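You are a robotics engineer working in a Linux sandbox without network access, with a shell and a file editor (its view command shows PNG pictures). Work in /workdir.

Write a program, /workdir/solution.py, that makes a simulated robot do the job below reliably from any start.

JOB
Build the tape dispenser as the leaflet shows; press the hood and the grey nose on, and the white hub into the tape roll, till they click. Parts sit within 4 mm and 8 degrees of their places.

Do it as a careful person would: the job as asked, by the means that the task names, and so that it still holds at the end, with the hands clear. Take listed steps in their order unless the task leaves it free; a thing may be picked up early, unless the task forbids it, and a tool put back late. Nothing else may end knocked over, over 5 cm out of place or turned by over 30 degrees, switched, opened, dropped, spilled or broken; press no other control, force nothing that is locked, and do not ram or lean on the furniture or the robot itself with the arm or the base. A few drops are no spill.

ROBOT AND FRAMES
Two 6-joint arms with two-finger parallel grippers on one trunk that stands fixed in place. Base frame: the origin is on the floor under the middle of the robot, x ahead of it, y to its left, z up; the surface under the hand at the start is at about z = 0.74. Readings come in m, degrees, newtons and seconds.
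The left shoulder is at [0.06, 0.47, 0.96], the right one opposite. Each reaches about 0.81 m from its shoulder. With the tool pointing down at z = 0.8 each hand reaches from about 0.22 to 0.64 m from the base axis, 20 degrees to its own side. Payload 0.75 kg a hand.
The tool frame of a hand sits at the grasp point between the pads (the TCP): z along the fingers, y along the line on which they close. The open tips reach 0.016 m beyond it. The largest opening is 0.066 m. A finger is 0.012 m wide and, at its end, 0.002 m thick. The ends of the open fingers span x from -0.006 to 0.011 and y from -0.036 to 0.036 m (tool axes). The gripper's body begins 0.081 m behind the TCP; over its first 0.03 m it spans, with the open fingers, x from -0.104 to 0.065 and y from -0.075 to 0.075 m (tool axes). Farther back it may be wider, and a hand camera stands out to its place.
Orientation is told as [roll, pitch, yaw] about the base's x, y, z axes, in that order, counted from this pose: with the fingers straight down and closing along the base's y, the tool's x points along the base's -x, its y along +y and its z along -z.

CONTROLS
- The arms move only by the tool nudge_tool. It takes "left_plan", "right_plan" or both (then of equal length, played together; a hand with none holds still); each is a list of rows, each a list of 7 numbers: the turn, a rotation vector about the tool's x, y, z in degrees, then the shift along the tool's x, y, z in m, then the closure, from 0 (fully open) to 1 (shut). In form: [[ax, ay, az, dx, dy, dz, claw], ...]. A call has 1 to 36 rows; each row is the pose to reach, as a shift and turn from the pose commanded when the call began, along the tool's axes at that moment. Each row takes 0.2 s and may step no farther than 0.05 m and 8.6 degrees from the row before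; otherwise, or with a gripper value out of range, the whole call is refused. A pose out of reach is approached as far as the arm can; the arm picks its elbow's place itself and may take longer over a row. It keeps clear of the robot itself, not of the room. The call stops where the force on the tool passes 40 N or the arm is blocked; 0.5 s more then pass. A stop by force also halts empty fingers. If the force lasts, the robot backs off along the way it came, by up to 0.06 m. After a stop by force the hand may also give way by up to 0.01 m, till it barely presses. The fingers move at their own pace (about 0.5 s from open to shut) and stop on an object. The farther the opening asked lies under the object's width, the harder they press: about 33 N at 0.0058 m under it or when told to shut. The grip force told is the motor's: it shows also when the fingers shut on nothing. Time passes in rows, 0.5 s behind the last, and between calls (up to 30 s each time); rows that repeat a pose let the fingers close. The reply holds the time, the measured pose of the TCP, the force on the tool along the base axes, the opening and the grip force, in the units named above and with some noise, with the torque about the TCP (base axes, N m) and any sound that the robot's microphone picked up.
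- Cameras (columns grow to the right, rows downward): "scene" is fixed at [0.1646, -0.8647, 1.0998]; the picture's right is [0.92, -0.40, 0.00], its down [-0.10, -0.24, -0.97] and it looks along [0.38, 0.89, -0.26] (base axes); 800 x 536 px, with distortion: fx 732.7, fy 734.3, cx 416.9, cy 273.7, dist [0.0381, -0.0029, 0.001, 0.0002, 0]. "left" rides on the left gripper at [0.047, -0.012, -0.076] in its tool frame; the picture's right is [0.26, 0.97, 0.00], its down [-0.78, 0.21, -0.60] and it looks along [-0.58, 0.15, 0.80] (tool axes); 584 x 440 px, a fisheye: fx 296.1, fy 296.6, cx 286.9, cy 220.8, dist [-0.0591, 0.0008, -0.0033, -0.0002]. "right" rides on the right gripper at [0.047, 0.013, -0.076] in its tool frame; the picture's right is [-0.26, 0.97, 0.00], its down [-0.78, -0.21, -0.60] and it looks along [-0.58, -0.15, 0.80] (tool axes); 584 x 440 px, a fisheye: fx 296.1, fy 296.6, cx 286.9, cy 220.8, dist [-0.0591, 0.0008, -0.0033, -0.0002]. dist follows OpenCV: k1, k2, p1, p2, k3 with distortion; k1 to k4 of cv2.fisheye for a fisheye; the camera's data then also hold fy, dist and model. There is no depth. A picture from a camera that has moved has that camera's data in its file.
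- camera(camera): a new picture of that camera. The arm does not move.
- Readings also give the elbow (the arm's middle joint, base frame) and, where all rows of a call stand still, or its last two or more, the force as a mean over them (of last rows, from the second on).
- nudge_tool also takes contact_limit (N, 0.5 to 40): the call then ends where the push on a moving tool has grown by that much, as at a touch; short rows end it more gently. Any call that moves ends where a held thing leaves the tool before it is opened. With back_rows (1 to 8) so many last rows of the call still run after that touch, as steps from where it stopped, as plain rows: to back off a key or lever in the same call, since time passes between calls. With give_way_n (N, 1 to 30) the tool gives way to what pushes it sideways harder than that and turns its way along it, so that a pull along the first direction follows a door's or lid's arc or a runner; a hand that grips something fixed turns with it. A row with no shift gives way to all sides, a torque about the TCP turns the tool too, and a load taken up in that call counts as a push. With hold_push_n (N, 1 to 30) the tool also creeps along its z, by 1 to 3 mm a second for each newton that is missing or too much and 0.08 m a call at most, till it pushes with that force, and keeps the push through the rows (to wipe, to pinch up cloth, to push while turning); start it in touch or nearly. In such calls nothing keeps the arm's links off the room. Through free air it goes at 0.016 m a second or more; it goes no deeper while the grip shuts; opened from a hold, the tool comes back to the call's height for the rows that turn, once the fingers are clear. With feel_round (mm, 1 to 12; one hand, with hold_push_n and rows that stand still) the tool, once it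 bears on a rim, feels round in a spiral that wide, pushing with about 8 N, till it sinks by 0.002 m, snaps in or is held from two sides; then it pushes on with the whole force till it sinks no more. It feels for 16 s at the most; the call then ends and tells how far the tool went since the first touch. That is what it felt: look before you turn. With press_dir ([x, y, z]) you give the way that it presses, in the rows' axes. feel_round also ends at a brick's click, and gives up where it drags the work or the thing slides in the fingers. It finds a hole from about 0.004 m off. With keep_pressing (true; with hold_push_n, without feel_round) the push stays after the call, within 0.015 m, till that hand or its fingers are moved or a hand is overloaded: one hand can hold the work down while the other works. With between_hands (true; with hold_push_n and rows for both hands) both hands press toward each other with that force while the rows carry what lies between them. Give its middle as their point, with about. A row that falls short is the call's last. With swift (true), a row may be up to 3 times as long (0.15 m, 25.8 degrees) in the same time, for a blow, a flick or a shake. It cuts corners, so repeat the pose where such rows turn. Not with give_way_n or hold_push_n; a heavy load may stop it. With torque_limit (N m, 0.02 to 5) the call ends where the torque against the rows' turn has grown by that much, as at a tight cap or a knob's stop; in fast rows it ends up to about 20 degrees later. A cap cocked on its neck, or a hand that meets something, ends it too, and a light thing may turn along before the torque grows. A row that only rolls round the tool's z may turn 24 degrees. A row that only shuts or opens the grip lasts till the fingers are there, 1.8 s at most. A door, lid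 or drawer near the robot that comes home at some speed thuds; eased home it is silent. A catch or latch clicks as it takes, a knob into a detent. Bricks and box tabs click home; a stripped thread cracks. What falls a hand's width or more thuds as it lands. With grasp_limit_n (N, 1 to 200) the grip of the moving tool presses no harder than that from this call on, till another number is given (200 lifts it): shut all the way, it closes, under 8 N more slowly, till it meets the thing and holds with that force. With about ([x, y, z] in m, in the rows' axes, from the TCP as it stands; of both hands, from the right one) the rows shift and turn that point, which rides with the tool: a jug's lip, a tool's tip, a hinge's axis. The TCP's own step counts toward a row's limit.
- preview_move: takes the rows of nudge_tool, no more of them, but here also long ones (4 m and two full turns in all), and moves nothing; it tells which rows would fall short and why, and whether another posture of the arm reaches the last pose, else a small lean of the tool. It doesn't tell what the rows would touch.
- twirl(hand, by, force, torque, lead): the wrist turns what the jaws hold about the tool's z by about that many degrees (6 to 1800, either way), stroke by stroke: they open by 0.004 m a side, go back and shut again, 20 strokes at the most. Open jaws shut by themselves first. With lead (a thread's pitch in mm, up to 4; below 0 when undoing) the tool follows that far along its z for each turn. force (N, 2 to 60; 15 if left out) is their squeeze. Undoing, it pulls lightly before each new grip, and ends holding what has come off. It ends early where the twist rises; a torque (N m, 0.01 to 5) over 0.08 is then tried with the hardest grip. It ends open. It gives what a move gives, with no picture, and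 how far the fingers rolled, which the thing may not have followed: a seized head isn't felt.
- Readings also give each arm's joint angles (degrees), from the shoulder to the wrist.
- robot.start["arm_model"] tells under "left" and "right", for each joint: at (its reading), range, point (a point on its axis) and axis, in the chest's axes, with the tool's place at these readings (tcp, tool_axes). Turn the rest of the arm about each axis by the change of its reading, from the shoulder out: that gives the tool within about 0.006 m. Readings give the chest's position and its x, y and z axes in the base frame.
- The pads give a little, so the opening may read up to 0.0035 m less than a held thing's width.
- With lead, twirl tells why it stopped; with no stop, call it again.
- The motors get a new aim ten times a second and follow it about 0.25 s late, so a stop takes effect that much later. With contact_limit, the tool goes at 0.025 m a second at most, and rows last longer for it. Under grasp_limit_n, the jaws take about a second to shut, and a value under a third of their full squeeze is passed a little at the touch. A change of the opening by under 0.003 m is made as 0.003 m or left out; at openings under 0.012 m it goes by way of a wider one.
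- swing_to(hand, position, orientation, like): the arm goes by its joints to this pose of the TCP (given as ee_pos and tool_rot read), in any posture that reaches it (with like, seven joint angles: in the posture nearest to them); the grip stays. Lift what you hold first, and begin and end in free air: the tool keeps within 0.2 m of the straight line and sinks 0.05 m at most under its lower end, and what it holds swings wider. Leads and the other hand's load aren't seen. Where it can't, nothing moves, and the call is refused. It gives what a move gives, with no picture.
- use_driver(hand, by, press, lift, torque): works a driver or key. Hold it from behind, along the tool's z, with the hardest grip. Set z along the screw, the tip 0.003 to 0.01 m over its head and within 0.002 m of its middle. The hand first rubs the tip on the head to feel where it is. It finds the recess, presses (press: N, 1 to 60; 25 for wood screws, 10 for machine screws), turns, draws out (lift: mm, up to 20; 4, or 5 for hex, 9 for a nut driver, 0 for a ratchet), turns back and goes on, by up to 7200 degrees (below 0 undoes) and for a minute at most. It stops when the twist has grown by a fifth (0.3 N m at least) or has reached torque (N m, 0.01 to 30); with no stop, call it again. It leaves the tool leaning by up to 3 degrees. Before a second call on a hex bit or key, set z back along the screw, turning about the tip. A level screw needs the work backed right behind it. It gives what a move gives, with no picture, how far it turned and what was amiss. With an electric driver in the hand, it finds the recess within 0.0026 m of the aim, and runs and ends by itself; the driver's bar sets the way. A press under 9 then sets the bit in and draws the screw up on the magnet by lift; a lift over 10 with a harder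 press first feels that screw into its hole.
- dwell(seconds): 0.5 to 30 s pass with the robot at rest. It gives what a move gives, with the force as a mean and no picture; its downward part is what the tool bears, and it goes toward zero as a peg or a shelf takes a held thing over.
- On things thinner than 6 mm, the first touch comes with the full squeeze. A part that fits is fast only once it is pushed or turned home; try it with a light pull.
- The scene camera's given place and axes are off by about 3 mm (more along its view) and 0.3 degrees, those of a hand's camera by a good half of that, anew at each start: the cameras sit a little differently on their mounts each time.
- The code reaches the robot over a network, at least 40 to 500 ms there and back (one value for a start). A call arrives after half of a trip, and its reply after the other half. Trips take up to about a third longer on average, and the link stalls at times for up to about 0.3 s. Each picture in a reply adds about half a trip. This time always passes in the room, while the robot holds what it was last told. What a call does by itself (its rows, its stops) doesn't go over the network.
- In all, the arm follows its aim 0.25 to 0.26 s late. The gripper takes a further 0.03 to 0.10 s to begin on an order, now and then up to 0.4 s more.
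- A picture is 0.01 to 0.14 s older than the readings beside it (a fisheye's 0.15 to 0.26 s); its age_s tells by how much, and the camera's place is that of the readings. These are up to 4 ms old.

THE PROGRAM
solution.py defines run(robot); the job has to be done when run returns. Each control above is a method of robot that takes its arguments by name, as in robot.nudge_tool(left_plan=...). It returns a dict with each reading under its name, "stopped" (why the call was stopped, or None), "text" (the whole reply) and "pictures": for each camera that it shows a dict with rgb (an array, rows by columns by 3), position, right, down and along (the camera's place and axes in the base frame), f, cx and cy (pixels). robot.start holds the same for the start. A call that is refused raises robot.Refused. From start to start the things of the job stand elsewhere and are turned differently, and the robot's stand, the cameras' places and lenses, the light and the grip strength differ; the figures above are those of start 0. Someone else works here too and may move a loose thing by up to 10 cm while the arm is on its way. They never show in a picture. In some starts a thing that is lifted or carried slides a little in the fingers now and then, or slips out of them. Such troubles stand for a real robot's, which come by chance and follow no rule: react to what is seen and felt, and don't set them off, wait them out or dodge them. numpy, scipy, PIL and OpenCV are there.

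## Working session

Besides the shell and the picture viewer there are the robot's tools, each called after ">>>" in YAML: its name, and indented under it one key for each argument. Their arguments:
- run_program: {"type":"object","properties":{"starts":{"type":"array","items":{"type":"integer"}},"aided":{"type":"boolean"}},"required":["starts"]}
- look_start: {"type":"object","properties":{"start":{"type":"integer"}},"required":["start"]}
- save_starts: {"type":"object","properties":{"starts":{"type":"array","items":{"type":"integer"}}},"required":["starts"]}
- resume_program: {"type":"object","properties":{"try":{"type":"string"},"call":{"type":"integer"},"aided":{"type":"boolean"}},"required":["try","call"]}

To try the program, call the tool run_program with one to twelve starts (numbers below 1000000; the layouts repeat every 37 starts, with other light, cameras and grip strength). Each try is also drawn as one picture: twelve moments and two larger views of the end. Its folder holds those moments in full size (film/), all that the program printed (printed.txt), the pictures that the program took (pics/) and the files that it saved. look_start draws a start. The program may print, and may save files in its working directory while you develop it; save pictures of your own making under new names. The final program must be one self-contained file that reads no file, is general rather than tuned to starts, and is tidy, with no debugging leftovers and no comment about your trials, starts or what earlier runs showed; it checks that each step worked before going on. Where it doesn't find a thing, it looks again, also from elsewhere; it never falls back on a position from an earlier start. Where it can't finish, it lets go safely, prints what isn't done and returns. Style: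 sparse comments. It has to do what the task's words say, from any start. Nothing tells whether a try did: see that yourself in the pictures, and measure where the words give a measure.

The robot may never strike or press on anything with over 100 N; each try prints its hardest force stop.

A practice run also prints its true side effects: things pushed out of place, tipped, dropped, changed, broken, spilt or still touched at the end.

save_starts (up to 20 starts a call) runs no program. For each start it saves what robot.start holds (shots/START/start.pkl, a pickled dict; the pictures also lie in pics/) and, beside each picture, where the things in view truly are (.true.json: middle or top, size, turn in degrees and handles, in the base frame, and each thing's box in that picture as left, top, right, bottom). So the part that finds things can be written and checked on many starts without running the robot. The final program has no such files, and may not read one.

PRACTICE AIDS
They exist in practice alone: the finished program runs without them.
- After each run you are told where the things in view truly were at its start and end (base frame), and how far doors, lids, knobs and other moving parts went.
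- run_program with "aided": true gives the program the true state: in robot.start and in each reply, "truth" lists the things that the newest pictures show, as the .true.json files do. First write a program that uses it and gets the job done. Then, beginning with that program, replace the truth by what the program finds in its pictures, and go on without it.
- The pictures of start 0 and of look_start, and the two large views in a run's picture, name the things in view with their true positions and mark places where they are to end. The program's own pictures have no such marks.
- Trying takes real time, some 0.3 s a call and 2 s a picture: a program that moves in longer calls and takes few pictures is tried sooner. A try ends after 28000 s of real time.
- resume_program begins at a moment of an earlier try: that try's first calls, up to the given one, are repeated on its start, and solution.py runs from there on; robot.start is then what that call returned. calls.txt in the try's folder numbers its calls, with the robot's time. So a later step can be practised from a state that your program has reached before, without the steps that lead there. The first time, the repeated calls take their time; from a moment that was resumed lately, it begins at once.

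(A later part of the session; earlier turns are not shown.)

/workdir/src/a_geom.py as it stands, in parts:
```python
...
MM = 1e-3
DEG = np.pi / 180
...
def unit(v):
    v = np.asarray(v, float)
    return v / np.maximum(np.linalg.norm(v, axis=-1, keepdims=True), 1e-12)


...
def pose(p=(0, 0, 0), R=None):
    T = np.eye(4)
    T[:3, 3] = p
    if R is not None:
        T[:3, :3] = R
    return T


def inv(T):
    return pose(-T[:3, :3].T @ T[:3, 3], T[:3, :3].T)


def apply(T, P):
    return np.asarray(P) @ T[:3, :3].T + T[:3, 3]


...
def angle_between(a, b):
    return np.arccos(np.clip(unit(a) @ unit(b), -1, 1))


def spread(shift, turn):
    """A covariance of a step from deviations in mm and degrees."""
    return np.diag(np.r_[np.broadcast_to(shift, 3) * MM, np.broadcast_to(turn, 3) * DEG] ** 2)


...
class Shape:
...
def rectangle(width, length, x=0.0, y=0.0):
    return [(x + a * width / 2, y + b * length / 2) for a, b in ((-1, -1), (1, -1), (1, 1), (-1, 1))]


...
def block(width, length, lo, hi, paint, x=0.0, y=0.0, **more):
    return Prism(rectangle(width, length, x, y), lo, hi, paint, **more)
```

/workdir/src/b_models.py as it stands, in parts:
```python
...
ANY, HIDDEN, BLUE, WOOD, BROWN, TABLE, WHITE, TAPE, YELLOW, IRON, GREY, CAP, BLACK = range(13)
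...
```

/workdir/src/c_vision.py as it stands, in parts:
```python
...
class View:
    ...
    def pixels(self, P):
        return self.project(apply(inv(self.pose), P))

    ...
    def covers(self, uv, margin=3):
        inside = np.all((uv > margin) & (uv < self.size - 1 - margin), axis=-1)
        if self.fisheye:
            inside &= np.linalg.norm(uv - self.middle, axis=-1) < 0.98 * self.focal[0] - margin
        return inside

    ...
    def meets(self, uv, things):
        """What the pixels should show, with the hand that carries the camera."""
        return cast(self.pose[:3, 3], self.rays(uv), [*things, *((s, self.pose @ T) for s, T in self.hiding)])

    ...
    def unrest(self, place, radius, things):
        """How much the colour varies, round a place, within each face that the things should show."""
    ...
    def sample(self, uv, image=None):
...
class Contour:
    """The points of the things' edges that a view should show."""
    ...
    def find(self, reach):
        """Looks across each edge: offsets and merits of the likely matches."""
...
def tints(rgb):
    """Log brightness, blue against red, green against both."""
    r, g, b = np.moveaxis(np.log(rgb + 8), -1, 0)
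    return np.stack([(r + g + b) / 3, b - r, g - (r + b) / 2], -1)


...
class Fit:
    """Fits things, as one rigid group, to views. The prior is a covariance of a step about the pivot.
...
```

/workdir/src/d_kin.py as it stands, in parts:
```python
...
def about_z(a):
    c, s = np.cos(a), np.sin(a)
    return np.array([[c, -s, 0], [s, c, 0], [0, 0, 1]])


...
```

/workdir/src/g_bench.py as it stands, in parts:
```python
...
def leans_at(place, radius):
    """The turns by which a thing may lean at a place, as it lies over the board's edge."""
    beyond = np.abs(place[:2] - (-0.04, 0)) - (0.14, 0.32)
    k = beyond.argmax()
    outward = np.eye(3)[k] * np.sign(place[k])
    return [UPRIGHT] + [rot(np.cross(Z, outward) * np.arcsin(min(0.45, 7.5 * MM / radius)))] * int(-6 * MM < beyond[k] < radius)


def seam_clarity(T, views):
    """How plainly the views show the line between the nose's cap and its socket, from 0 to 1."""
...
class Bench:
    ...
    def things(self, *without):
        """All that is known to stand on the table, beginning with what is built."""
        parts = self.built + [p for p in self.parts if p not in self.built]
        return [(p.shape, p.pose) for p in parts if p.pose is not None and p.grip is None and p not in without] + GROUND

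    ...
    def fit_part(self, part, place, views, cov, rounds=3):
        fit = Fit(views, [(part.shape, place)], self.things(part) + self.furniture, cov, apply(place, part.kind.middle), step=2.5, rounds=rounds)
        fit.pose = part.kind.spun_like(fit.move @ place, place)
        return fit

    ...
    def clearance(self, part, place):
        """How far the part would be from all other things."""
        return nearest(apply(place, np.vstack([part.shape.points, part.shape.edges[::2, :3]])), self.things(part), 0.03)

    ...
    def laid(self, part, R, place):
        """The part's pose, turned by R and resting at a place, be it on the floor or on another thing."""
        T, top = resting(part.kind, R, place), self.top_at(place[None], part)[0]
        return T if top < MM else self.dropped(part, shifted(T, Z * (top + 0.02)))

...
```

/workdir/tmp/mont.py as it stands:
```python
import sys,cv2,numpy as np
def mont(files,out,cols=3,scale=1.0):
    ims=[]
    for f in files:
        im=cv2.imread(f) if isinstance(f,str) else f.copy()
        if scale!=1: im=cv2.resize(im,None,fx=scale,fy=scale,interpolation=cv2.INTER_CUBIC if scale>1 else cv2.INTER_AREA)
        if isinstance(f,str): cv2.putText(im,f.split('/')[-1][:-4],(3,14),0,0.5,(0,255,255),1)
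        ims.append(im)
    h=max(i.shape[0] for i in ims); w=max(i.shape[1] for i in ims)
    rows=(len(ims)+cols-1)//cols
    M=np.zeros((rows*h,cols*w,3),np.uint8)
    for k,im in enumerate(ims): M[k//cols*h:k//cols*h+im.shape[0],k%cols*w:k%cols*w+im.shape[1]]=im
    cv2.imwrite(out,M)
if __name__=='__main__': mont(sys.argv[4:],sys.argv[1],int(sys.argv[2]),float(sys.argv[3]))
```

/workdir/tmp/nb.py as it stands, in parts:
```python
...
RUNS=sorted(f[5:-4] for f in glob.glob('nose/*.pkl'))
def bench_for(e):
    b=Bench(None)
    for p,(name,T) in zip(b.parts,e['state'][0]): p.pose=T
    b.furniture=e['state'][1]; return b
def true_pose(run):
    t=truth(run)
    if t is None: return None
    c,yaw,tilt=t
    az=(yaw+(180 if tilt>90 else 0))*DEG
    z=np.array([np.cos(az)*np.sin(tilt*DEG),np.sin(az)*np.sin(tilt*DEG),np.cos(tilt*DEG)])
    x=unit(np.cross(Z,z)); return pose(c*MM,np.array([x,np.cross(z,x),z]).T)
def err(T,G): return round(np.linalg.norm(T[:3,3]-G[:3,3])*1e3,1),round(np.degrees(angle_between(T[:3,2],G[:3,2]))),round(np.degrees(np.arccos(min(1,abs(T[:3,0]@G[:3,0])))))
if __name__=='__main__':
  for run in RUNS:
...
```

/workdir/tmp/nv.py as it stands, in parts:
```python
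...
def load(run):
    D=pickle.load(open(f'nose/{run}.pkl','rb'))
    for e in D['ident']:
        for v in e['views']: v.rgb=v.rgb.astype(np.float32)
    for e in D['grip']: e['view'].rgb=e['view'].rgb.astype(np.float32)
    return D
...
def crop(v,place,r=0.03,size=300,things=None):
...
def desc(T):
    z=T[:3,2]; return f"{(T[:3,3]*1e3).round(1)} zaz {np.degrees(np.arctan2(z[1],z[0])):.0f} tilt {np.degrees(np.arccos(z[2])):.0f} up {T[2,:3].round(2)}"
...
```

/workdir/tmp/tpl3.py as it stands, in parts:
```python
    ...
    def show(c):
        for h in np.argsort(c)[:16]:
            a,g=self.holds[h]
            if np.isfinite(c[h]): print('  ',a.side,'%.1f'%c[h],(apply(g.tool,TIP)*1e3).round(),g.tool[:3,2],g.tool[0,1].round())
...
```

View /workdir/tmp/o.png

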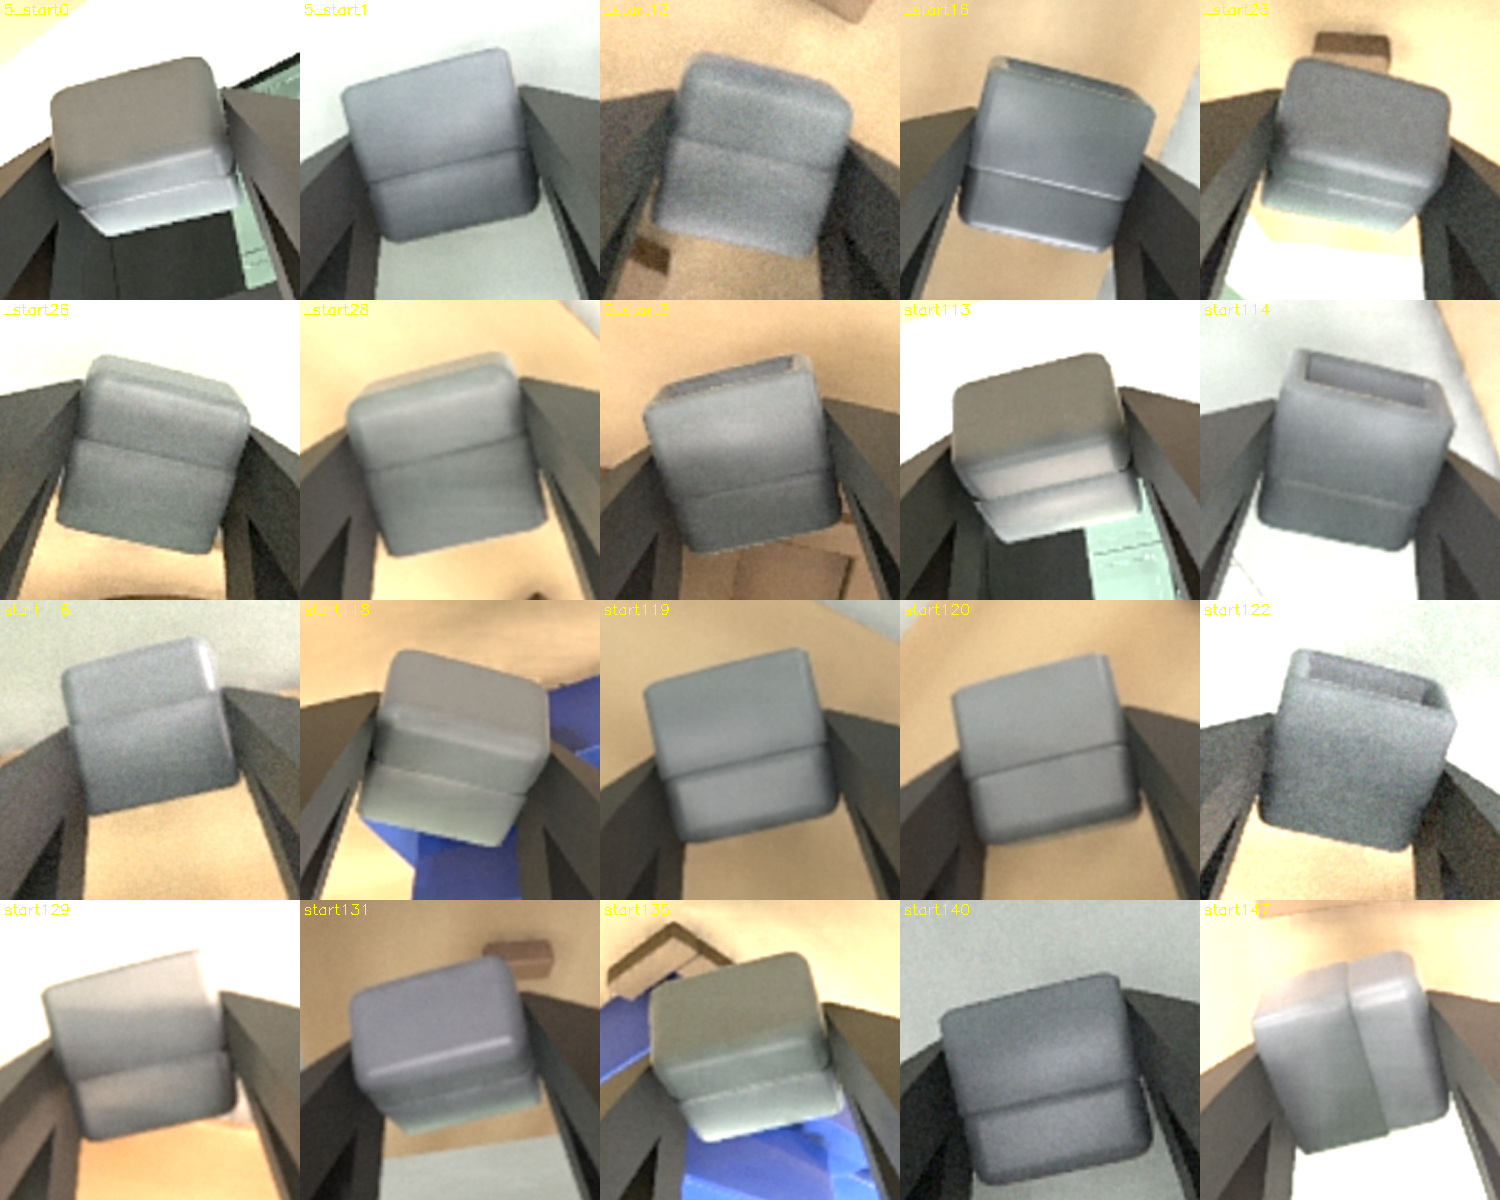

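```bash
cd /workdir/tmp; cat > nshape.py <<'E'
from nb import *
def make(p):
    return Shape(block(p['sw'],p['sd'],-12.5,p['seam'],GREY,holes=[rectangle(p['hw'],p['hd'])],bevel=(p['b0'],p['b1'],p['b2'])),
                 block(p['cw'],p['cd'],p['seam'],12.5,CAP,bevel=(p['c0'],p['c1'],p['c2'])))
P0=dict(sw=25,sd=17,cw=25,cd=17,seam=3.5,hw=19,hd=11,b0=0,b1=1,b2=1,c0=1,c1=1.5,c2=1.5)
data=[]
for run in RUNS:
    D=load(run); G=true_pose(run)
    if any(k in run for k in('116','129','140')) or run.endswith('start1'): continue
    e=[e for e in D['ident'] if e['likely']][0]; b=bench_for(e)
    for v in e['views']: data.append((v,e['got'][0],b.things(b.nose)+b.furniture,spread(1.0,1.5)))
    g=D['grip']
    for e in (g[1],g[-1]):
        v=e['view']; v.hiding=v.hiding[:2]; b=bench_for(e); data.append((v,v.pose@inv(e['mount'])@e['after'],b.things(b.nose)+v.others,spread(1.0,2)))
def measure(p,detail=False):
    S=make(p); out=[];rows=[]
    for v,T,th,cov in data:
        f=Fit([v],[(S,T)],th,cov,T[:3,3],2.5,2); T2=f.move@T
        c=Contour(v,[(S,T2)],th,1.5); off,mer=c.find(4); s=(mer*np.exp(-0.5*off**2/0.5**2)).max(1)
        out.append((s[c.outline].mean(),s[~c.outline].sum()/len(s),f.quality))
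        if detail:
            k=(mer*np.exp(-0.5*off**2/1.5**2)).argmax(1); i=np.arange(len(k)); L=apply(inv(T2),c.points)*1e3
            outward=np.sign(((v.pixels(c.points)-v.pixels(T2[:3,3]))*c.across).sum(1))
            mm=np.linalg.norm(T2[:3,3]-v.pose[:3,3])/v.focal[0]*1e3
            rows.append(np.c_[L,c.outline,off[i,k]*outward*mm,mer[i,k]])
    return (np.mean(out,0),np.vstack(rows)) if detail else np.mean(out,0)
if __name__=='__main__':
    t=time.time(); m,R=measure(P0,True); print(m*100,time.time()-t)
    ax,ay,z=np.abs(R[:,0]),np.abs(R[:,1]),R[:,2]
    cls={'cap top':z>11.3,'cap vert':(z>4.7)&(z<11.2),'seam':(z>2.4)&(z<4.6),'sock vert':(z>-12)&(z<2.3)&(ax>11),'hole vert':(z>-12)&(z<2.3)&(ax<11),'bottom out':(z<-12.1)&((ax>11.5)|(ay>7.5)),'hole long':(z<-12.1)&(ax<9.2)&(ay<6),'hole short':(z<-12.1)&(ax<10)&(ay<5.3)&(ax>9.2)}
    for n,k in cls.items():
        for o in(0,1):
            kk=k&(R[:,3]==o); g=kk&(R[:,5]>0.3)
            if kk.sum()>20: print(f'{n:12s} outline {o} n {kk.sum():5d} merit {R[kk,5].mean():.2f} off mm',np.percentile(R[g,4],[10,25,50,75,90]))
E
python nshape.py
```

```text
[52.   10.96 61.31] 1.4907259941101074
cap top      outline 0 n  1109 merit 0.80 off mm [-0.46 -0.22  0.11  0.35  0.7 ]
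cap top      outline 1 n  1705 merit 0.92 off mm [-0.36 -0.07  0.03  0.11  0.27]
cap vert     outline 0 n   203 merit 0.84 off mm [-0.67 -0.38  0.12  0.49  0.62]
cap vert     outline 1 n  1156 merit 0.85 off mm [-0.54 -0.33 -0.11  0.05  0.2 ]
seam         outline 0 n  1707 merit 0.70 off mm [-0.6  -0.44 -0.2   0.19  0.53]
seam         outline 1 n  1803 merit 0.69 off mm [-0.48 -0.2  -0.01  0.1   0.4 ]
sock vert    outline 0 n   409 merit 0.84 off mm [-0.48 -0.17  0.09  0.4   0.63]
sock vert    outline 1 n  1406 merit 0.86 off mm [-0.35 -0.13  0.    0.11  0.29]
hole vert    outline 0 n    77 merit 0.70 off mm [-0.77 -0.53 -0.28  0.07  0.41]
bottom out   outline 0 n   565 merit 0.86 off mm [-0.49 -0.2  -0.02  0.16  0.4 ]
bottom out   outline 1 n  1702 merit 0.87 off mm [-0.98 -0.4  -0.1   0.01  0.08]
hole long    outline 0 n   323 merit 0.78 off mm [-0.33 -0.04  0.08  0.34  0.47]
hole long    outline 1 n   374 merit 0.75 off mm [-1.59 -0.89 -0.29  0.3   0.91]
hole short   outline 0 n   123 merit 0.70 off mm [-0.96 -0.39  0.14  0.67  1.37]
hole short   outline 1 n   115 merit 0.77 off mm [-0.68 -0.35 -0.02  0.15  0.52]
```

```bash
cd /workdir/tmp; cat > nh.py <<'E'
"""all refined hypotheses for the first nose inspection of each run, with features"""
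from nb import *
import dev
NEW=Shape(block(25,17,-12.5,3.5,GREY,holes=[rectangle(19,11)],bevel=(0.3,0,1.2)),block(25,17,3.5,12.5,GREY,bevel=(0,1.6,1.8)))
def hyps(b,e):
    part=b.nose; part.shape=part.kind.shape=NEW; kind=part.kind; place=e['place']
    views=[v for v in e['views'] if v.covers(v.pixels(place), 8) and v.meets(v.pixels(place[None]), v.others)[2][0] == ANY]
    views=sorted(views, key=lambda v: np.linalg.norm(v.pose[:3, 3] - place) / v.focal[0])[:4]
    guesses=[b.laid(part, lean @ about_z(a * DEG) @ R, place) for R, period in kind.rests for a in range(0, period, 30) for lean in leans_at(place, kind.radius)]
    out=[]
    for T in guesses:
        f=b.fit_part(part,T,views,spread((5,5,2),(5,5,10)),2); f=b.fit_part(part,f.pose,views,spread(2,4),2)
        if all(max(np.array(err(f.pose,g))/(1.5,8,8))>1 for g in out): out.append(f.pose)
    return views,out
if __name__=='__main__':
    res={}
    for run in RUNS[int(sys.argv[1])::2]:
        D=load(run); G=true_pose(run)
        for kind,e in (('near',[e for e in D['ident'] if e['likely']][0]),('far',min([e for e in D['ident'] if not e['likely']][:3],key=lambda e:np.linalg.norm(e['place']-G[:3,3])))):
            views,H=hyps(bench_for(e),e); res[run,kind]=(e['n'],e['place'],H); print(run,kind,len(H),min(err(T,G) for T in H if angle_between(T[:3,2],G[:3,2])<0.5),flush=True)
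    pickle.dump(res,open(f'nh{sys.argv[1]}.pkl','wb'))
E
(python nh.py 0 > a1.txt 2>&1 & python nh.py 1 > a2.txt 2>&1; wait); cat a1.txt a2.txt | sed 's/np.float64//g'
```

```text
015_start0 near 24 ((0.3), 10, 9)
015_start0 far 26 ((0.5), 9, 9)
015_start13 near 32 ((0.4), 10, 10)
015_start13 far 29 ((0.4), 10, 10)
015_start23 near 28 ((0.5), 12, 12)
015_start23 far 30 ((0.4), 11, 10)
015_start28 near 26 ((0.4), 5, 5)
015_start28 far 25 ((0.4), 2, 3)
018_start113 near 46 ((0.4), 1, 1)
018_start113 far 25 ((0.3), 2, 3)
Traceback (most recent call last):
  File "/workdir/tmp/nh.py", line 20, in <module>
    views,H=hyps(bench_for(e),e); res[run,kind]=(e['n'],e['place'],H); print(run,kind,len(H),min(err(T,G) for T in H if angle_between(T[:3,2],G[:3,2])<0.5),flush=True)
                                                                                             ~~~^^^^^^^^^^^^^^^^^^^^^^^^^^^^^^^^^^^^^^^^^^^^^^^^^^^^^^^^^^^
ValueError: min() iterable argument is empty
015_start1 near 28 ((1.6), 0, 3)
015_start1 far 27 ((0.5), 5, 6)
015_start16 near 33 ((0.1), 4, 4)
015_start16 far 28 ((0.8), 3, 4)
015_start26 near 28 ((1.2), 3, 7)
015_start26 far 21 ((0.8), 2, 1)
015_start6 near 27 ((0.4), 1, 3)
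015_start6 far 28 ((0.7), 9, 8)
018_start114 near 27 ((0.9), 1, 3)
018_start114 far 59 ((0.4), 2, 2)
018_start118 near 32 ((0.4), 11, 7)
018_start118 far 31 ((0.3), 6, 6)
018_start120 near 30 ((0.4), 5, 5)
018_start120 far 23 ((0.5), 4, 4)
018_start129 near 33 ((0.6), 0, 5)
018_start129 far 67 ((0.7), 0, 3)
018_start135 near 26 ((0.6), 14, 14)
018_start135 far 28 ((0.6), 13, 13)
018_start147 near 29 ((0.4), 1, 2)
018_start147 far 27 ((0.7), 3, 3)
```

```bash
cd /workdir/tmp; sed -i 's/az=(yaw+(180 if tilt>90 else 0))\*DEG/az=yaw*DEG/' nb.py; sed -i 's/min(err(T,G) for T in H if angle_between(T\[:3,2\],G\[:3,2\])<0.5)/min([err(T,G) for T in H if angle_between(T[:3,2],G[:3,2])<0.5] or [0])/' nh.py; python nh.py 0 | sed 's/np.float64//g' | tail -11
cat > nf.py <<'E'
from nh import *
res={**pickle.load(open('nh0.pkl','rb')),**pickle.load(open('nh1.pkl','rb'))}
def cases(which=('near','far')):
    for run in RUNS:
        D=load(run); G=true_pose(run)
        for kind in which:
            n,place,H=res[run,kind]; e=[e for e in D['ident'] if e['n']==n and np.allclose(e['place'],place)][0]; b=bench_for(e); b.nose.shape=b.nose.kind.shape=NEW
            views=[v for v in e['views'] if v.covers(v.pixels(place), 8) and v.meets(v.pixels(place[None]), v.others)[2][0] == ANY]
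            views=sorted(views, key=lambda v: np.linalg.norm(v.pose[:3, 3] - place) / v.focal[0])[:4]
            yield run,kind,b,place,views,H,np.array([err(T,G)[0]<3 and err(T,G)[1]<20 and err(T,G)[2]<20 for T in H])
def feats(b,place,views,T):
    things=b.things(b.nose)+b.furniture
    un=lambda *m: sum(v.unrest(place,1.25*b.nose.kind.radius,[*m,*things]) for v in views)
    S=[];O=[];W=[]
    for v in views:
        c=Contour(v,[(NEW,T)],things,2.0)
        if not c.count: continue
        off,mer=c.find(4); S.append((mer*np.exp(-0.5*off**2/(c.noise[:,None]**2+0.4))).max(1)); O.append(c.outline); W.append(np.full(c.count,2.0*np.linalg.norm(T[:3,3]-v.pose[:3,3])/v.focal[0]/len(views)))
    S,O,W=map(np.concatenate,(S,O,W))
    return [S.mean(),S[O].mean(),((S-0.3)*W).sum()/0.1,1-un((NEW,T))/un(),seam_clarity(T,views),b.clearance(b.nose,T)*1e3]
if __name__=='__main__':
    out=[]
    for run,kind,b,place,views,H,ok in cases():
        out.append((run,kind,ok,np.array([feats(b,place,views,T) for T in H]),H))
    pickle.dump(out,open('nf.pkl','wb'))
E
time python nf.py
cat > nf2.py <<'E'
from nb import *
out=pickle.load(open('nf.pkl','rb'))
pen=lambda F:np.minimum(0.3,0.03*np.maximum(0,np.abs(F[:,5])-1.5))
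sc={'q':lambda F:F[:,0],'qo':lambda F:F[:,1],'sum':lambda F:F[:,2],'gain':lambda F:F[:,3],'seam':lambda F:F[:,4],'old':lambda F:F[:,0]+F[:,3]+0.5*F[:,4]-pen(F),
'new':lambda F:0.5*F[:,1]+0.5*F[:,2]+2*F[:,3]+0.4*F[:,4]-pen(F)}
print(' '*18,*[f'{k:>6s}' for k in sc])
for run,kind,ok,F,H in out:
    print(f'{run[-8:]:9s} {kind:5s} {ok.sum():2d}',*[f'{(s(F)[ok].max()-s(F)[~ok].max() if ok.any() else np.nan):6.2f}' for s in sc.values()], F[ok][sc['new'](F)[ok].argmax()] if ok.any() else '')
E
python nf2.py
```

```text
018_start113 far 25 ((0.3), 2, 3)
018_start116 near 61 ((0.7), 10, 11)
018_start116 far 66 ((0.2), 2, 3)
018_start119 near 27 ((0.5), 5, 5)
018_start119 far 25 ((0.5), 5, 5)
018_start122 near 32 ((0.4), 19, 84)
018_start122 far 30 ((0.6), 2, 1)
018_start131 near 31 ((1.2), 14, 14)
018_start131 far 31 ((0.7), 13, 13)
018_start140 near 28 ((1.5), 27, 89)
018_start140 far 27 ((2.0), 2, 1)
                        q     qo    sum   gain   seam    old    new
5_start0  near   1  -0.07  -0.10  -0.09  -0.03   0.29   0.29   0.16 [ 0.63  0.62  0.55  0.47  0.81 -0.68]
5_start0  far    1   0.01   0.03   0.06  -0.01  -0.16   0.07   0.13 [ 0.8   0.82  0.88  0.44  0.19 -0.5 ]
5_start1  near   1   0.04   0.05   0.18  -0.01   0.07   0.25   0.28 [ 0.73  0.71  0.65  0.45  0.59 -0.28]
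5_start1  far    1  -0.04  -0.03  -0.02  -0.01  -0.28  -0.03  -0.01 [ 0.81  0.82  0.74  0.59  0.09 -0.54]
_start13  near   1  -0.09  -0.12  -0.12  -0.02   0.17   0.15   0.04 [ 0.57  0.5   0.42  0.42  0.67 -1.18]
_start13  far    1  -0.05  -0.05   0.13  -0.04  -0.18   0.01   0.05 [ 0.69  0.67  0.71  0.43  0.31 -1.17]
_start16  near   2  -0.00   0.04   0.06   0.01   0.15   0.30   0.35 [ 0.67  0.65  0.57  0.41  0.67 -1.  ]
_start16  far    1  -0.00  -0.00  -0.12  -0.00  -0.03   0.26   0.17 [ 0.78  0.79  0.66  0.44  0.56 -0.82]
_start23  near   2  -0.10  -0.09  -0.02  -0.02   0.07   0.19   0.15 [ 0.65  0.66  0.55  0.34  0.79 -0.46]
_start23  far    1   0.01   0.01   0.04  -0.00  -0.04   0.29   0.25 [ 0.75  0.72  0.54  0.41  0.6  -1.11]
_start26  near   1  -0.19  -0.25  -0.30  -0.02  -0.01  -0.07  -0.18 [ 0.54  0.51  0.32  0.43  0.47 -1.67]
_start26  far    1  -0.00   0.02   0.01  -0.02  -0.24   0.05   0.03 [ 0.83  0.87  0.82  0.33  0.2  -0.79]
_start28  near   1   0.10   0.08  -0.01   0.01   0.02   0.38   0.32 [ 0.75  0.73  0.48  0.47  0.7  -1.11]
_start28  far    1  -0.01   0.03   0.08  -0.04  -0.17   0.01   0.08 [ 0.7   0.67  0.74  0.33  0.21 -1.59]
5_start6  near   1   0.03   0.04   0.19   0.01  -0.07   0.27   0.32 [ 0.73  0.67  0.73  0.41  0.6  -1.03]
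5_start6  far    2  -0.05   0.02  -0.06  -0.00  -0.43  -0.04   0.03 [ 0.73  0.79  0.67  0.43  0.09 -0.5 ]
start113  near   2  -0.06   0.03  -0.01  -0.02  -0.01   0.24   0.17 [ 0.56  0.52  0.4   0.45  0.76 -0.64]
start113  far    1   0.02   0.01   0.05  -0.00  -0.12   0.07   0.12 [ 0.78  0.75  0.65  0.45  0.18 -0.91]
start114  near   1  -0.13  -0.12  -0.13  -0.03   0.17   0.12   0.04 [ 0.56  0.54  0.37  0.39  0.7  -0.18]
start114  far    1  -0.06  -0.04   0.19  -0.05  -0.35  -0.01   0.05 [ 0.79  0.79  0.86  0.33  0.25 -1.41]
start116  near   2  -0.14  -0.12  -0.12  -0.02  -0.38  -0.21  -0.15 [ 0.45  0.49  0.23  0.31  0.36 -0.61]
start116  far    2  -0.05  -0.06  -0.03  -0.03  -0.33  -0.06  -0.06 [ 0.62  0.57  0.61  0.21  0.06 -0.35]
start118  near   2   0.01  -0.02   0.02  -0.01  -0.13   0.11   0.08 [ 0.47  0.45  0.21  0.32  0.28 -2.05]
start118  far    1   0.01   0.00  -0.02   0.01   0.02   0.21   0.16 [ 0.75  0.72  0.62  0.48  0.39 -0.59]
start119  near   1  -0.09  -0.05  -0.09  -0.02   0.38   0.20   0.15 [ 0.62  0.63  0.39  0.45  0.71 -1.37]
start119  far    1   0.00   0.02   0.03  -0.00   0.01   0.26   0.23 [ 0.71  0.68  0.55  0.44  0.51 -0.93]
start120  near   2  -0.05  -0.06  -0.07  -0.02   0.02   0.28   0.19 [ 0.55  0.51  0.4   0.42  0.73 -0.64]
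start120  far    1   0.04   0.05   0.05  -0.00  -0.01   0.14   0.17 [ 0.8   0.8   0.7   0.42  0.28 -0.26]
start122  near   1  -0.02  -0.01   0.00  -0.01  -0.08   0.23   0.20 [ 0.63  0.63  0.53  0.34  0.66 -1.26]
start122  far    1   0.01   0.00  -0.03   0.00  -0.14   0.09   0.10 [ 0.84  0.84  0.82  0.52  0.25 -0.55]
start129  near   3   0.02   0.01   0.10   0.01   0.01   0.23   0.23 [ 0.6   0.59  0.41  0.2   0.39 -1.3 ]
start129  far    1   0.02   0.01  -0.10   0.00  -0.16   0.14   0.11 [ 0.76  0.72  0.59  0.33  0.26 -1.22]
start131  near   1  -0.01  -0.01   0.02  -0.01   0.07   0.27   0.21 [ 0.66  0.63  0.47  0.33  0.79 -1.8 ]
start131  far    2  -0.09  -0.07   0.02  -0.02  -0.12   0.09   0.09 [ 0.72  0.71  0.65  0.33  0.39 -1.19]
start135  near   1   0.11   0.15   0.12   0.01   0.09   0.43   0.40 [ 0.77  0.76  0.6   0.4   0.66 -1.49]
start135  far    1  -0.01  -0.01  -0.03  -0.01   0.01   0.10   0.10 [ 0.79  0.77  0.67  0.4   0.37 -0.06]
start140  near   1  -0.06   0.02   0.03  -0.01   0.01   0.24   0.25 [ 0.75  0.82  0.55  0.48  0.78 -2.17]
start140  far    1   0.02   0.03  -0.17   0.01  -0.44   0.04   0.02 [ 0.87  0.9   0.58  0.57  0.04 -1.6 ]
start147  near   1  -0.11  -0.12  -0.12  -0.02   0.16   0.23   0.15 [ 0.63  0.61  0.47  0.47  0.79 -0.99]
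start147  far    1  -0.01   0.00   0.09  -0.02  -0.29   0.01   0.08 [ 0.8   0.8   0.82  0.45  0.13 -0.23]
real	1m25.126s
user	1m24.467s
sys	0m0.577s
```

```bash
cd /workdir/tmp; cat > nf3.py <<'E'
from nf import *
out={(r,k):(ok,F) for r,k,ok,F,H in pickle.load(open('nf.pkl','rb'))}
pen=lambda F:np.minimum(0.3,0.03*np.maximum(0,np.abs(F[:,5])-1.5))
ims=[]
for run,kind,b,place,views,H,ok in cases(('near',)):
    if not any(run.endswith(k) for k in('t116','t26','t13','t114','t118')): continue
    F=out[run,kind][1]; s=F[:,1]-pen(F); t=np.where(ok,s,-9).argmax(); w=np.where(~ok,s,-9).argmax(); print(run,desc(H[t]),F[t],'\n   ',desc(H[w]),F[w])
    for v in views:
        im=crop(v,H[t][:3,3],0.024,250); ims+=[im,crop(v,H[t][:3,3],0.024,250,[([(NEW,H[t])],(0,255,0))]),crop(v,H[t][:3,3],0.024,250,[([(NEW,H[w])],(0,0,255))])]
mont(ims,'o.png',6)
E
python nf3.py
```

```text
015_start13 [-28.9 132.3   7.8] zaz -76 tilt 91 up [-0.02  1.   -0.01] [ 0.57  0.5   0.42  0.42  0.67 -1.18] 
    [-29.  132.2   7.9] zaz -166 tilt 87 up [-0.02  1.    0.05] [ 0.66  0.61  0.5   0.44  0.14 -1.38]
015_start26 [-209.   176.8   -0.8] zaz -177 tilt 90 up [0.11 0.99 0.  ] [ 0.54  0.51  0.32  0.43  0.47 -1.67] 
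    [-208.8  177.4   -0.2] zaz -84 tilt 89 up [0.04 1.   0.01] [ 0.73  0.71  0.62  0.45  0.18 -0.31]
018_start114 [-203.4   57.1   -0.2] zaz -131 tilt 90 up [0.04 1.   0.  ] [ 0.56  0.54  0.37  0.39  0.7  -0.18] 
    [-203.    57.3   -0.3] zaz -40 tilt 88 up [-0.03  1.    0.03] [ 0.69  0.66  0.5   0.42  0.13 -0.49]
018_start116 [-192.4 -233.7    3.9] zaz -178 tilt 116 up [ 0.03  0.9  -0.44] [ 0.45  0.49  0.23  0.31  0.36 -0.61] 
    [-191.2 -233.2    2.5] zaz 92 tilt 89 up [-1.   -0.06  0.02] [ 0.59  0.61  0.32  0.3   0.27 -1.82]
018_start118 [-118.2  -12.8    7.3] zaz 135 tilt 93 up [-0.03  1.   -0.04] [ 0.47  0.45  0.21  0.32  0.28 -2.05] 
    [-118.1  -13.     7.6] zaz -135 tilt 91 up [-0.    1.   -0.02] [ 0.46  0.47  0.16  0.33  0.03 -1.14]
```

View /workdir/tmp/o.png

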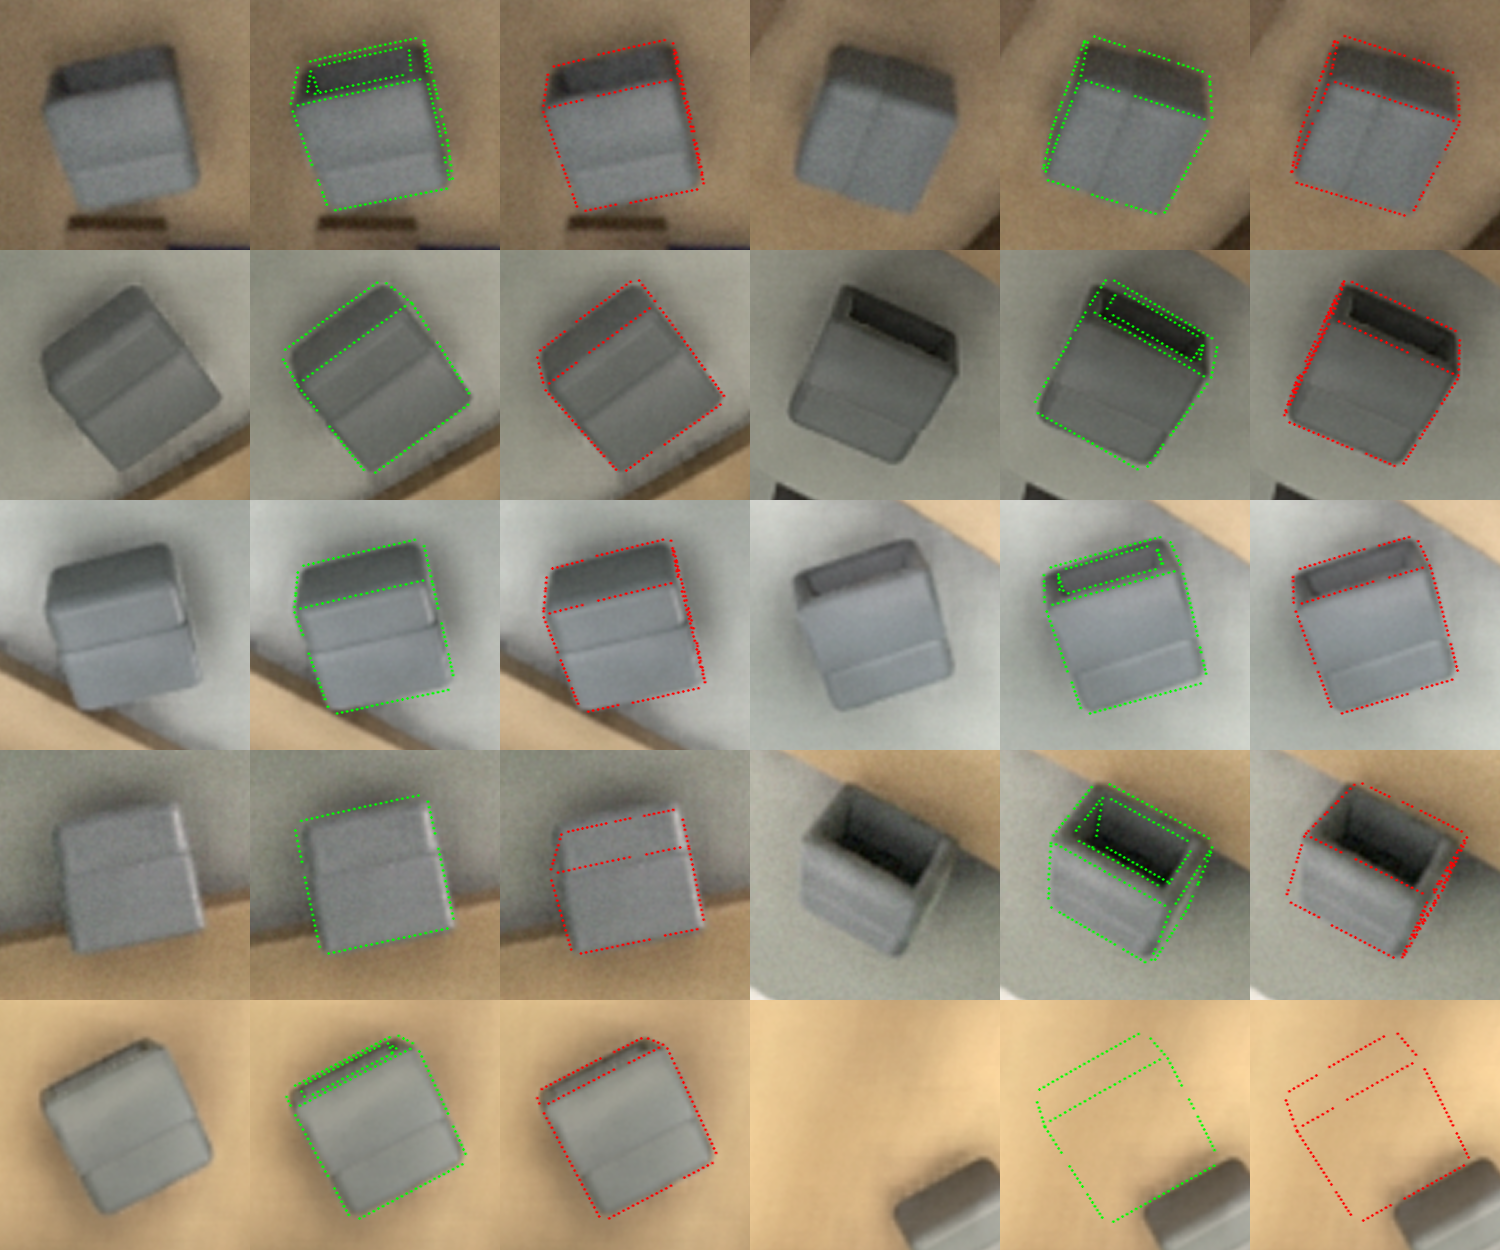

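```bash
cd /workdir/tmp; cat > nshape2.py <<'E'
from nb import *
def make(p):
    return Shape(block(p['sw'],p['sd'],p['lo'],3.5,GREY,holes=[rectangle(p['hw'],p['hd'])],bevel=(p['b0'],0,p['b2'])),
                 block(p['cw'],p['cd'],3.5,12.5,GREY,bevel=(0,p['c1'],p['c2'])))
P0=dict(sw=25,sd=17,cw=25,cd=17,lo=-12.5,hw=19,hd=11,b0=0.3,b2=1.2,c1=1.6,c2=1.8)
data=[]
out={(r,k):(ok,F,H) for r,k,ok,F,H in pickle.load(open('nf.pkl','rb'))}
for run in RUNS:
    D=load(run); G=true_pose(run)
    e=[e for e in D['ident'] if e['likely']][0]; b=bench_for(e); ok,F,H=out[run,'near']; T=H[np.where(ok,F[:,1],-9).argmax()]
    for v in e['views'][:1 if '118' in run else 2]: data.append((v,T,b.things(b.nose)+b.furniture,spread(1.0,1.5),'near'))
    if any(k in run for k in('116','129','140')) or run.endswith('start1'): continue
    g=D['grip']
    for e in (g[1],g[-1]):
        v=e['view']; v.hiding=v.hiding[:2]; b=bench_for(e); data.append((v,v.pose@inv(e['mount'])@e['after'],b.things(b.nose)+v.others,spread(1.0,2),'hand'))
def rows(p):
    S=make(p); R=[]
    for n,(v,T,th,cov,kind) in enumerate(data):
        f=Fit([v],[(S,T)],th,cov,T[:3,3],2.5,2); T2=f.move@T
        c=Contour(v,[(S,T2)],th,1.5); off,mer=c.find(6); k=(mer*np.exp(-0.5*off**2/3.5**2)).argmax(1); i=np.arange(len(k)); L=apply(inv(T2),c.points)*1e3
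        outward=np.sign(((v.pixels(c.points)-v.pixels(T2[:3,3]))*c.across).sum(1)); mm=np.linalg.norm(T2[:3,3]-v.pose[:3,3])/v.focal[0]*1e3
        R.append(np.c_[L,c.outline,off[i,k]*outward*mm,mer[i,k],(mer*np.exp(-0.5*off**2/0.6**2)).max(1),np.full(len(k),n)])
    return np.vstack(R)
def score(p):
    R=rows(p); k=R[:,3]==1
    return R[k,6].mean()*0.7+R[:,6].mean()*0.3
if __name__=='__main__':
    p=dict(P0); best=score(p); print(best)
    for rnd,st in enumerate((0.5,0.3,0.2)):
        for keys in (('b0',),('lo',),('b2',),('c1',),('c2',),('hw',),('hd',),('sw','cw'),('sd','cd')):
            for sgn in(1,-1):
                moved=False
                while True:
                    q=dict(p); 
                    for k in keys: q[k]+=sgn*st
                    if q['b0']<0: break
                    s=score(q)
                    if s>best+0.001: p,best,moved=q,s,True
                    else: break
                if moved: break
            print(keys,round(p[keys[0]],2),round(best,4),flush=True)
    print(p)
E
time python nshape2.py
```

```text
0.6099303165508948
('b0',) 1.3 0.6374
('lo',) -12.5 0.6374
('b2',) 1.2 0.6374
('c1',) 2.1 0.6521
('c2',) 1.8 0.6521
('hw',) 18.5 0.6549
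('hd',) 11 0.6549
('sw', 'cw') 25 0.6549
('sd', 'cd') 16.5 0.6604
('b0',) 1.0 0.6633
('lo',) -12.5 0.6633
('b2',) 1.2 0.6633
('c1',) 2.1 0.6633
('c2',) 2.1 0.6675
('hw',) 18.5 0.6675
('hd',) 11 0.6675
('sw', 'cw') 25 0.6675
('sd', 'cd') 16.5 0.6675
('b0',) 1.0 0.6675
('lo',) -12.5 0.6675
('b2',) 1.2 0.6675
('c1',) 2.1 0.6675
('c2',) 2.1 0.6675
('hw',) 18.5 0.6675
('hd',) 11 0.6675
('sw', 'cw') 25 0.6675
('sd', 'cd') 16.5 0.6675
{'sw': 25, 'sd': 16.5, 'cw': 25, 'cd': 16.5, 'lo': -12.5, 'hw': 18.5, 'hd': 11, 'b0': 1.0, 'b2': 1.2, 'c1': 2.1, 'c2': 2.1}
real	2m19.414s
user	2m18.674s
sys	0m0.680s
```

```bash
cd /workdir/tmp; sed -i 's/^NEW=.*/NEW=Shape(block(24.8,16.6,-12.5,3.5,GREY,holes=[rectangle(18.6,10.8)],bevel=(1,0,1.2)),block(24.8,16.6,3.5,12.5,GREY,bevel=(0,2.1,2.1)))/' nh.py
(python nh.py 0 > a1.txt 2>&1 & python nh.py 1 > a2.txt 2>&1; wait)
python - <<'E'
import re
s=open('nf.py').read()
s=s.replace("b.clearance(b.nose,T)*1e3]","b.clearance(b.nose,T)*1e3,*hole(T,views),abs(T[2,1])]")
s=s.replace("def feats(",'''def hole(T,views):
    g=np.mgrid[-1:1:20j,-1:1:12j].reshape(2,-1).T; A=np.c_[g,np.ones(len(g))]; out=[]
    for z in (-12.5,):
        P=apply(T,np.c_[g*(9.6,5.6),np.full(len(g),z)]*MM); tot,ws=0,0
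        for v in views:
            sight=v.pose[:3,3]-P.mean(0); facing=unit(sight)@T[:3,2]*np.sign(z); uv=v.pixels(P)
            if facing>0.25 and v.covers(uv).all() and (v.meets(uv[::10],[])[2]==ANY).all():
                L=tints(v.sample(uv,cv2.GaussianBlur(v.rgb,(0,0),0.7)))[:,0]; r=(L-A@np.linalg.lstsq(A,L,rcond=None)[0]).std()
                w=facing*min(1,v.focal[0]/np.linalg.norm(sight)/2000)**2; tot+=w*r; ws+=w
        out+=[tot/(ws+1e-9),ws]
    return out
def feats(''')
open('nf.py','w').write(s)
E
python nf.py; python nf2.py | grep -v far; cat > nf4.py <<'E'
from nb import *
out=pickle.load(open('nf.pkl','rb'))
for run,kind,ok,F,H in out:
    if kind!='near': continue
    t=np.where(ok,F[:,1],-9).argmax(); box=np.array([abs(T[:3,1]@H[t][:3,1])>0.97 and np.linalg.norm(T[:3,3]-H[t][:3,3])<0.002 and max(abs(T[:3,0]@H[t][:3,0]),abs(T[:3,0]@H[t][:3,2]))>0.97 for T in H])
    print(run[-8:],'true seam %.2f hole %.3f w %.2f |'%tuple(F[t,[4,6,7]]),'  '.join('%.2f %.3f %.2f,'%tuple(F[k,[4,6,7]]) for k in np.flatnonzero(box&~ok)[:5]))
E
python nf4.py
```

```text
                        q     qo    sum   gain   seam    old    new
5_start0  near   1  -0.01   0.03   0.00  -0.02   0.25   0.35   0.30 [0.71 0.77 0.65 0.47 0.81 0.3  0.12 0.6  1.  ]
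5_start1  near   1   0.07   0.10   0.19  -0.02   0.08   0.29   0.31 [0.82 0.83 0.73 0.45 0.6  0.34 0.   0.   1.  ]
_start13  near   1  -0.08  -0.01  -0.03  -0.02   0.22   0.15   0.14 [ 0.66  0.7   0.56  0.42  0.65 -0.17  0.1   0.45  1.  ]
_start16  near   1   0.01   0.03  -0.04  -0.00   0.20   0.32   0.27 [0.7  0.69 0.61 0.41 0.67 0.5  0.   0.   1.  ]
_start23  near   2  -0.02   0.01   0.06  -0.01   0.00   0.26   0.26 [ 0.77  0.78  0.69  0.34  0.79 -0.15  0.26  0.62  1.  ]
_start26  near   2  -0.03   0.02   0.05  -0.01   0.06   0.17   0.18 [0.79 0.84 0.71 0.43 0.58 0.73 0.12 0.42 1.  ]
_start28  near   1   0.14   0.11   0.04   0.02   0.01   0.46   0.38 [ 0.84  0.84  0.6   0.47  0.7  -0.56  0.    0.    1.  ]
5_start6  near   1   0.06   0.08   0.27  -0.00  -0.06   0.28   0.37 [ 0.79  0.76  0.84  0.41  0.6  -0.3   0.    0.    1.  ]
start113  near   1  -0.07  -0.03   0.01  -0.02  -0.01   0.26   0.23 [0.68 0.7  0.56 0.45 0.75 0.27 0.06 0.47 1.  ]
start114  near   1  -0.03  -0.01   0.05  -0.03   0.16   0.24   0.22 [0.73 0.73 0.62 0.39 0.72 0.16 0.07 0.41 1.  ]
start116  near   1  -0.10  -0.09  -0.06  -0.02  -0.28  -0.06  -0.05 [ 0.56  0.56  0.38  0.31  0.46 -0.12  0.3   0.82  0.91]
start118  near   1  -0.07  -0.05  -0.06  -0.02  -0.07   0.05   0.03 [ 0.43  0.44  0.17  0.32  0.31 -0.8   0.    0.    1.  ]
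start119  near   1  -0.06  -0.03   0.05  -0.02   0.02   0.22   0.20 [0.72 0.73 0.55 0.45 0.7  0.05 0.09 0.46 1.  ]
start120  near   2  -0.03   0.05  -0.07  -0.03   0.03   0.27   0.21 [0.65 0.7  0.56 0.41 0.72 0.23 0.1  0.56 1.  ]
start122  near   1  -0.02  -0.01   0.02  -0.01   0.03   0.26   0.25 [0.72 0.74 0.65 0.34 0.72 0.72 0.1  0.38 1.  ]
start129  near   2   0.04   0.01   0.15   0.02  -0.01   0.23   0.26 [ 0.65  0.6   0.49  0.22  0.36 -0.01  0.    0.    0.99]
start131  near   1  -0.00   0.07   0.14  -0.01   0.05   0.31   0.36 [0.7  0.77 0.63 0.33 0.78 0.01 0.22 0.55 1.  ]
start135  near   1   0.06   0.10   0.21   0.00   0.20   0.38   0.42 [ 0.82  0.83  0.77  0.4   0.67 -0.57  0.    0.    1.  ]
start140  near   1  -0.00   0.05   0.04  -0.01   0.01   0.24   0.26 [ 0.79  0.83  0.64  0.47  0.78 -1.62  0.    0.    1.  ]
start147  near   1  -0.05  -0.01  -0.05  -0.04   0.17   0.29   0.25 [ 0.71  0.76  0.59  0.47  0.8  -0.2   0.07  0.5   1.  ]
5_start0 true seam 0.81 hole 0.118 w 0.60 | 0.07 0.000 0.00,  0.04 0.000 0.00,  0.01 0.028 0.26,
5_start1 true seam 0.60 hole 0.000 w 0.00 | 0.03 0.029 0.44,  0.02 0.040 0.57,  0.13 0.000 0.00,
_start13 true seam 0.65 hole 0.102 w 0.45 | 0.22 0.058 0.52,  0.20 0.000 0.00,  0.14 0.000 0.00,
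_start16 true seam 0.67 hole 0.000 w 0.00 | 0.08 0.023 0.48,  0.01 0.000 0.00,  0.03 0.000 0.00,
_start23 true seam 0.79 hole 0.257 w 0.62 | 0.20 0.000 0.00,  0.21 0.000 0.00,  0.20 0.000 0.00,
_start26 true seam 0.58 hole 0.116 w 0.42 | 0.16 0.000 0.00,  0.13 0.030 0.42,  0.10 0.000 0.00,  0.10 0.000 0.00,
_start28 true seam 0.70 hole 0.000 w 0.00 | 0.01 0.030 0.50,  0.06 0.000 0.00,  0.01 0.063 0.44,
5_start6 true seam 0.60 hole 0.000 w 0.00 | 0.03 0.033 0.48,  0.03 0.046 0.56,  0.16 0.000 0.00,
start113 true seam 0.75 hole 0.057 w 0.47 | 0.06 0.000 0.00,  0.06 0.000 0.00,  0.05 0.032 0.43,
start114 true seam 0.72 hole 0.069 w 0.41 | 0.14 0.000 0.00,  0.02 0.023 0.49,  0.08 0.000 0.00,
start116 true seam 0.46 hole 0.297 w 0.82 | 0.31 0.000 0.00,  0.11 0.000 0.00,  0.30 0.000 0.00,  0.31 0.000 0.00,
start118 true seam 0.31 hole 0.000 w 0.00 | 0.07 0.014 0.43,  0.02 0.000 0.00,  0.04 0.000 0.00,
start119 true seam 0.70 hole 0.090 w 0.46 | 0.11 0.000 0.00,  0.07 0.000 0.00,  0.06 0.054 0.47,
start120 true seam 0.72 hole 0.102 w 0.56 | 0.06 0.000 0.00,  0.12 0.000 0.00,  0.05 0.040 0.33,  0.03 0.000 0.00,
start122 true seam 0.72 hole 0.096 w 0.38 | 0.12 0.000 0.00,  0.16 0.000 0.00,  0.22 0.047 0.38,
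start129 true seam 0.36 hole 0.000 w 0.00 | 0.01 0.025 0.54,  0.01 0.073 0.50,  0.00 0.000 0.00,  0.08 0.000 0.00,
start131 true seam 0.78 hole 0.222 w 0.55 | 0.07 0.032 0.45,  0.18 0.000 0.00,  0.11 0.000 0.00,
start135 true seam 0.67 hole 0.000 w 0.00 | 0.03 0.041 0.40,  0.09 0.051 0.56,  0.03 0.000 0.00,
start140 true seam 0.78 hole 0.000 w 0.00 | 0.13 0.066 0.62,  0.12 0.000 0.00,  0.27 0.000 0.00,
start147 true seam 0.80 hole 0.070 w 0.50 | 0.07 0.000 0.00,  0.03 0.000 0.00,  0.03 0.029 0.27,
```

```bash
cd /workdir/tmp; cat > nf3.py <<'E'
from nf import *
out={(r,k):(ok,F) for r,k,ok,F,H in pickle.load(open('nf.pkl','rb'))}
pen=lambda F:np.minimum(0.3,0.03*np.maximum(0,np.abs(F[:,5])-1.5))
ims=[]
for run,kind,b,place,views,H,ok in cases(('near',)):
    if not any(run.endswith(k) for k in('t116',)): continue
    F=out[run,kind][1]; s=F[:,0]+F[:,3]+0.5*F[:,4]-pen(F)
    for k in np.argsort(-s)[:6]:
        print(ok[k],round(s[k],2),desc(H[k]),F[k])
        ims+=[crop(v,place,0.026,250,[([(NEW,H[k])],(0,255,0) if ok[k] else (0,0,255))]) for v in views]
    for v in views: ims+=[cv2.resize(show(v,b.things(b.nose),v.others,1),(750,565))[:500]]
mont(ims[:12],'o1.png',6); mont(ims[12:],'o2.png',2); cv2.imwrite('o.png',np.vstack([cv2.imread('o1.png'),cv2.imread('o2.png')]))
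E
python nf3.py
```

```text
False 1.16 [-188.8 -233.3    5.3] zaz 180 tilt 24 up [-0.01 -0.41  0.91] [ 0.57  0.56  0.24  0.26  0.73 -2.83  0.    0.    0.41]
False 1.14 [-192.1 -233.4    3.7] zaz 91 tilt 90 up [-0.42  0.91 -0.  ] [ 0.67  0.65  0.44  0.33  0.3  -0.08  0.    0.    0.91]
False 1.13 [-192.2 -233.7    3.6] zaz -89 tilt 89 up [0.41 0.91 0.02] [ 0.65  0.62  0.37  0.33  0.31 -0.36  0.    0.    0.91]
True 1.1 [-192.4 -233.4    3.9] zaz -180 tilt 115 up [-0.02  0.91 -0.42] [ 0.56  0.56  0.38  0.31  0.46 -0.12  0.3   0.82  0.91]
False 1.08 [-192.4 -232.7    1. ] zaz 2 tilt 83 up [0.07 0.99 0.13] [ 0.59  0.58  0.4   0.31  0.37 -1.51  0.    0.    0.99]
False 1.07 [-192.7 -233.     0.6] zaz -178 tilt 90 up [-0.03  1.   -0.  ] [ 0.57  0.59  0.34  0.26  0.48 -0.24  0.07  0.48  1.  ]
```

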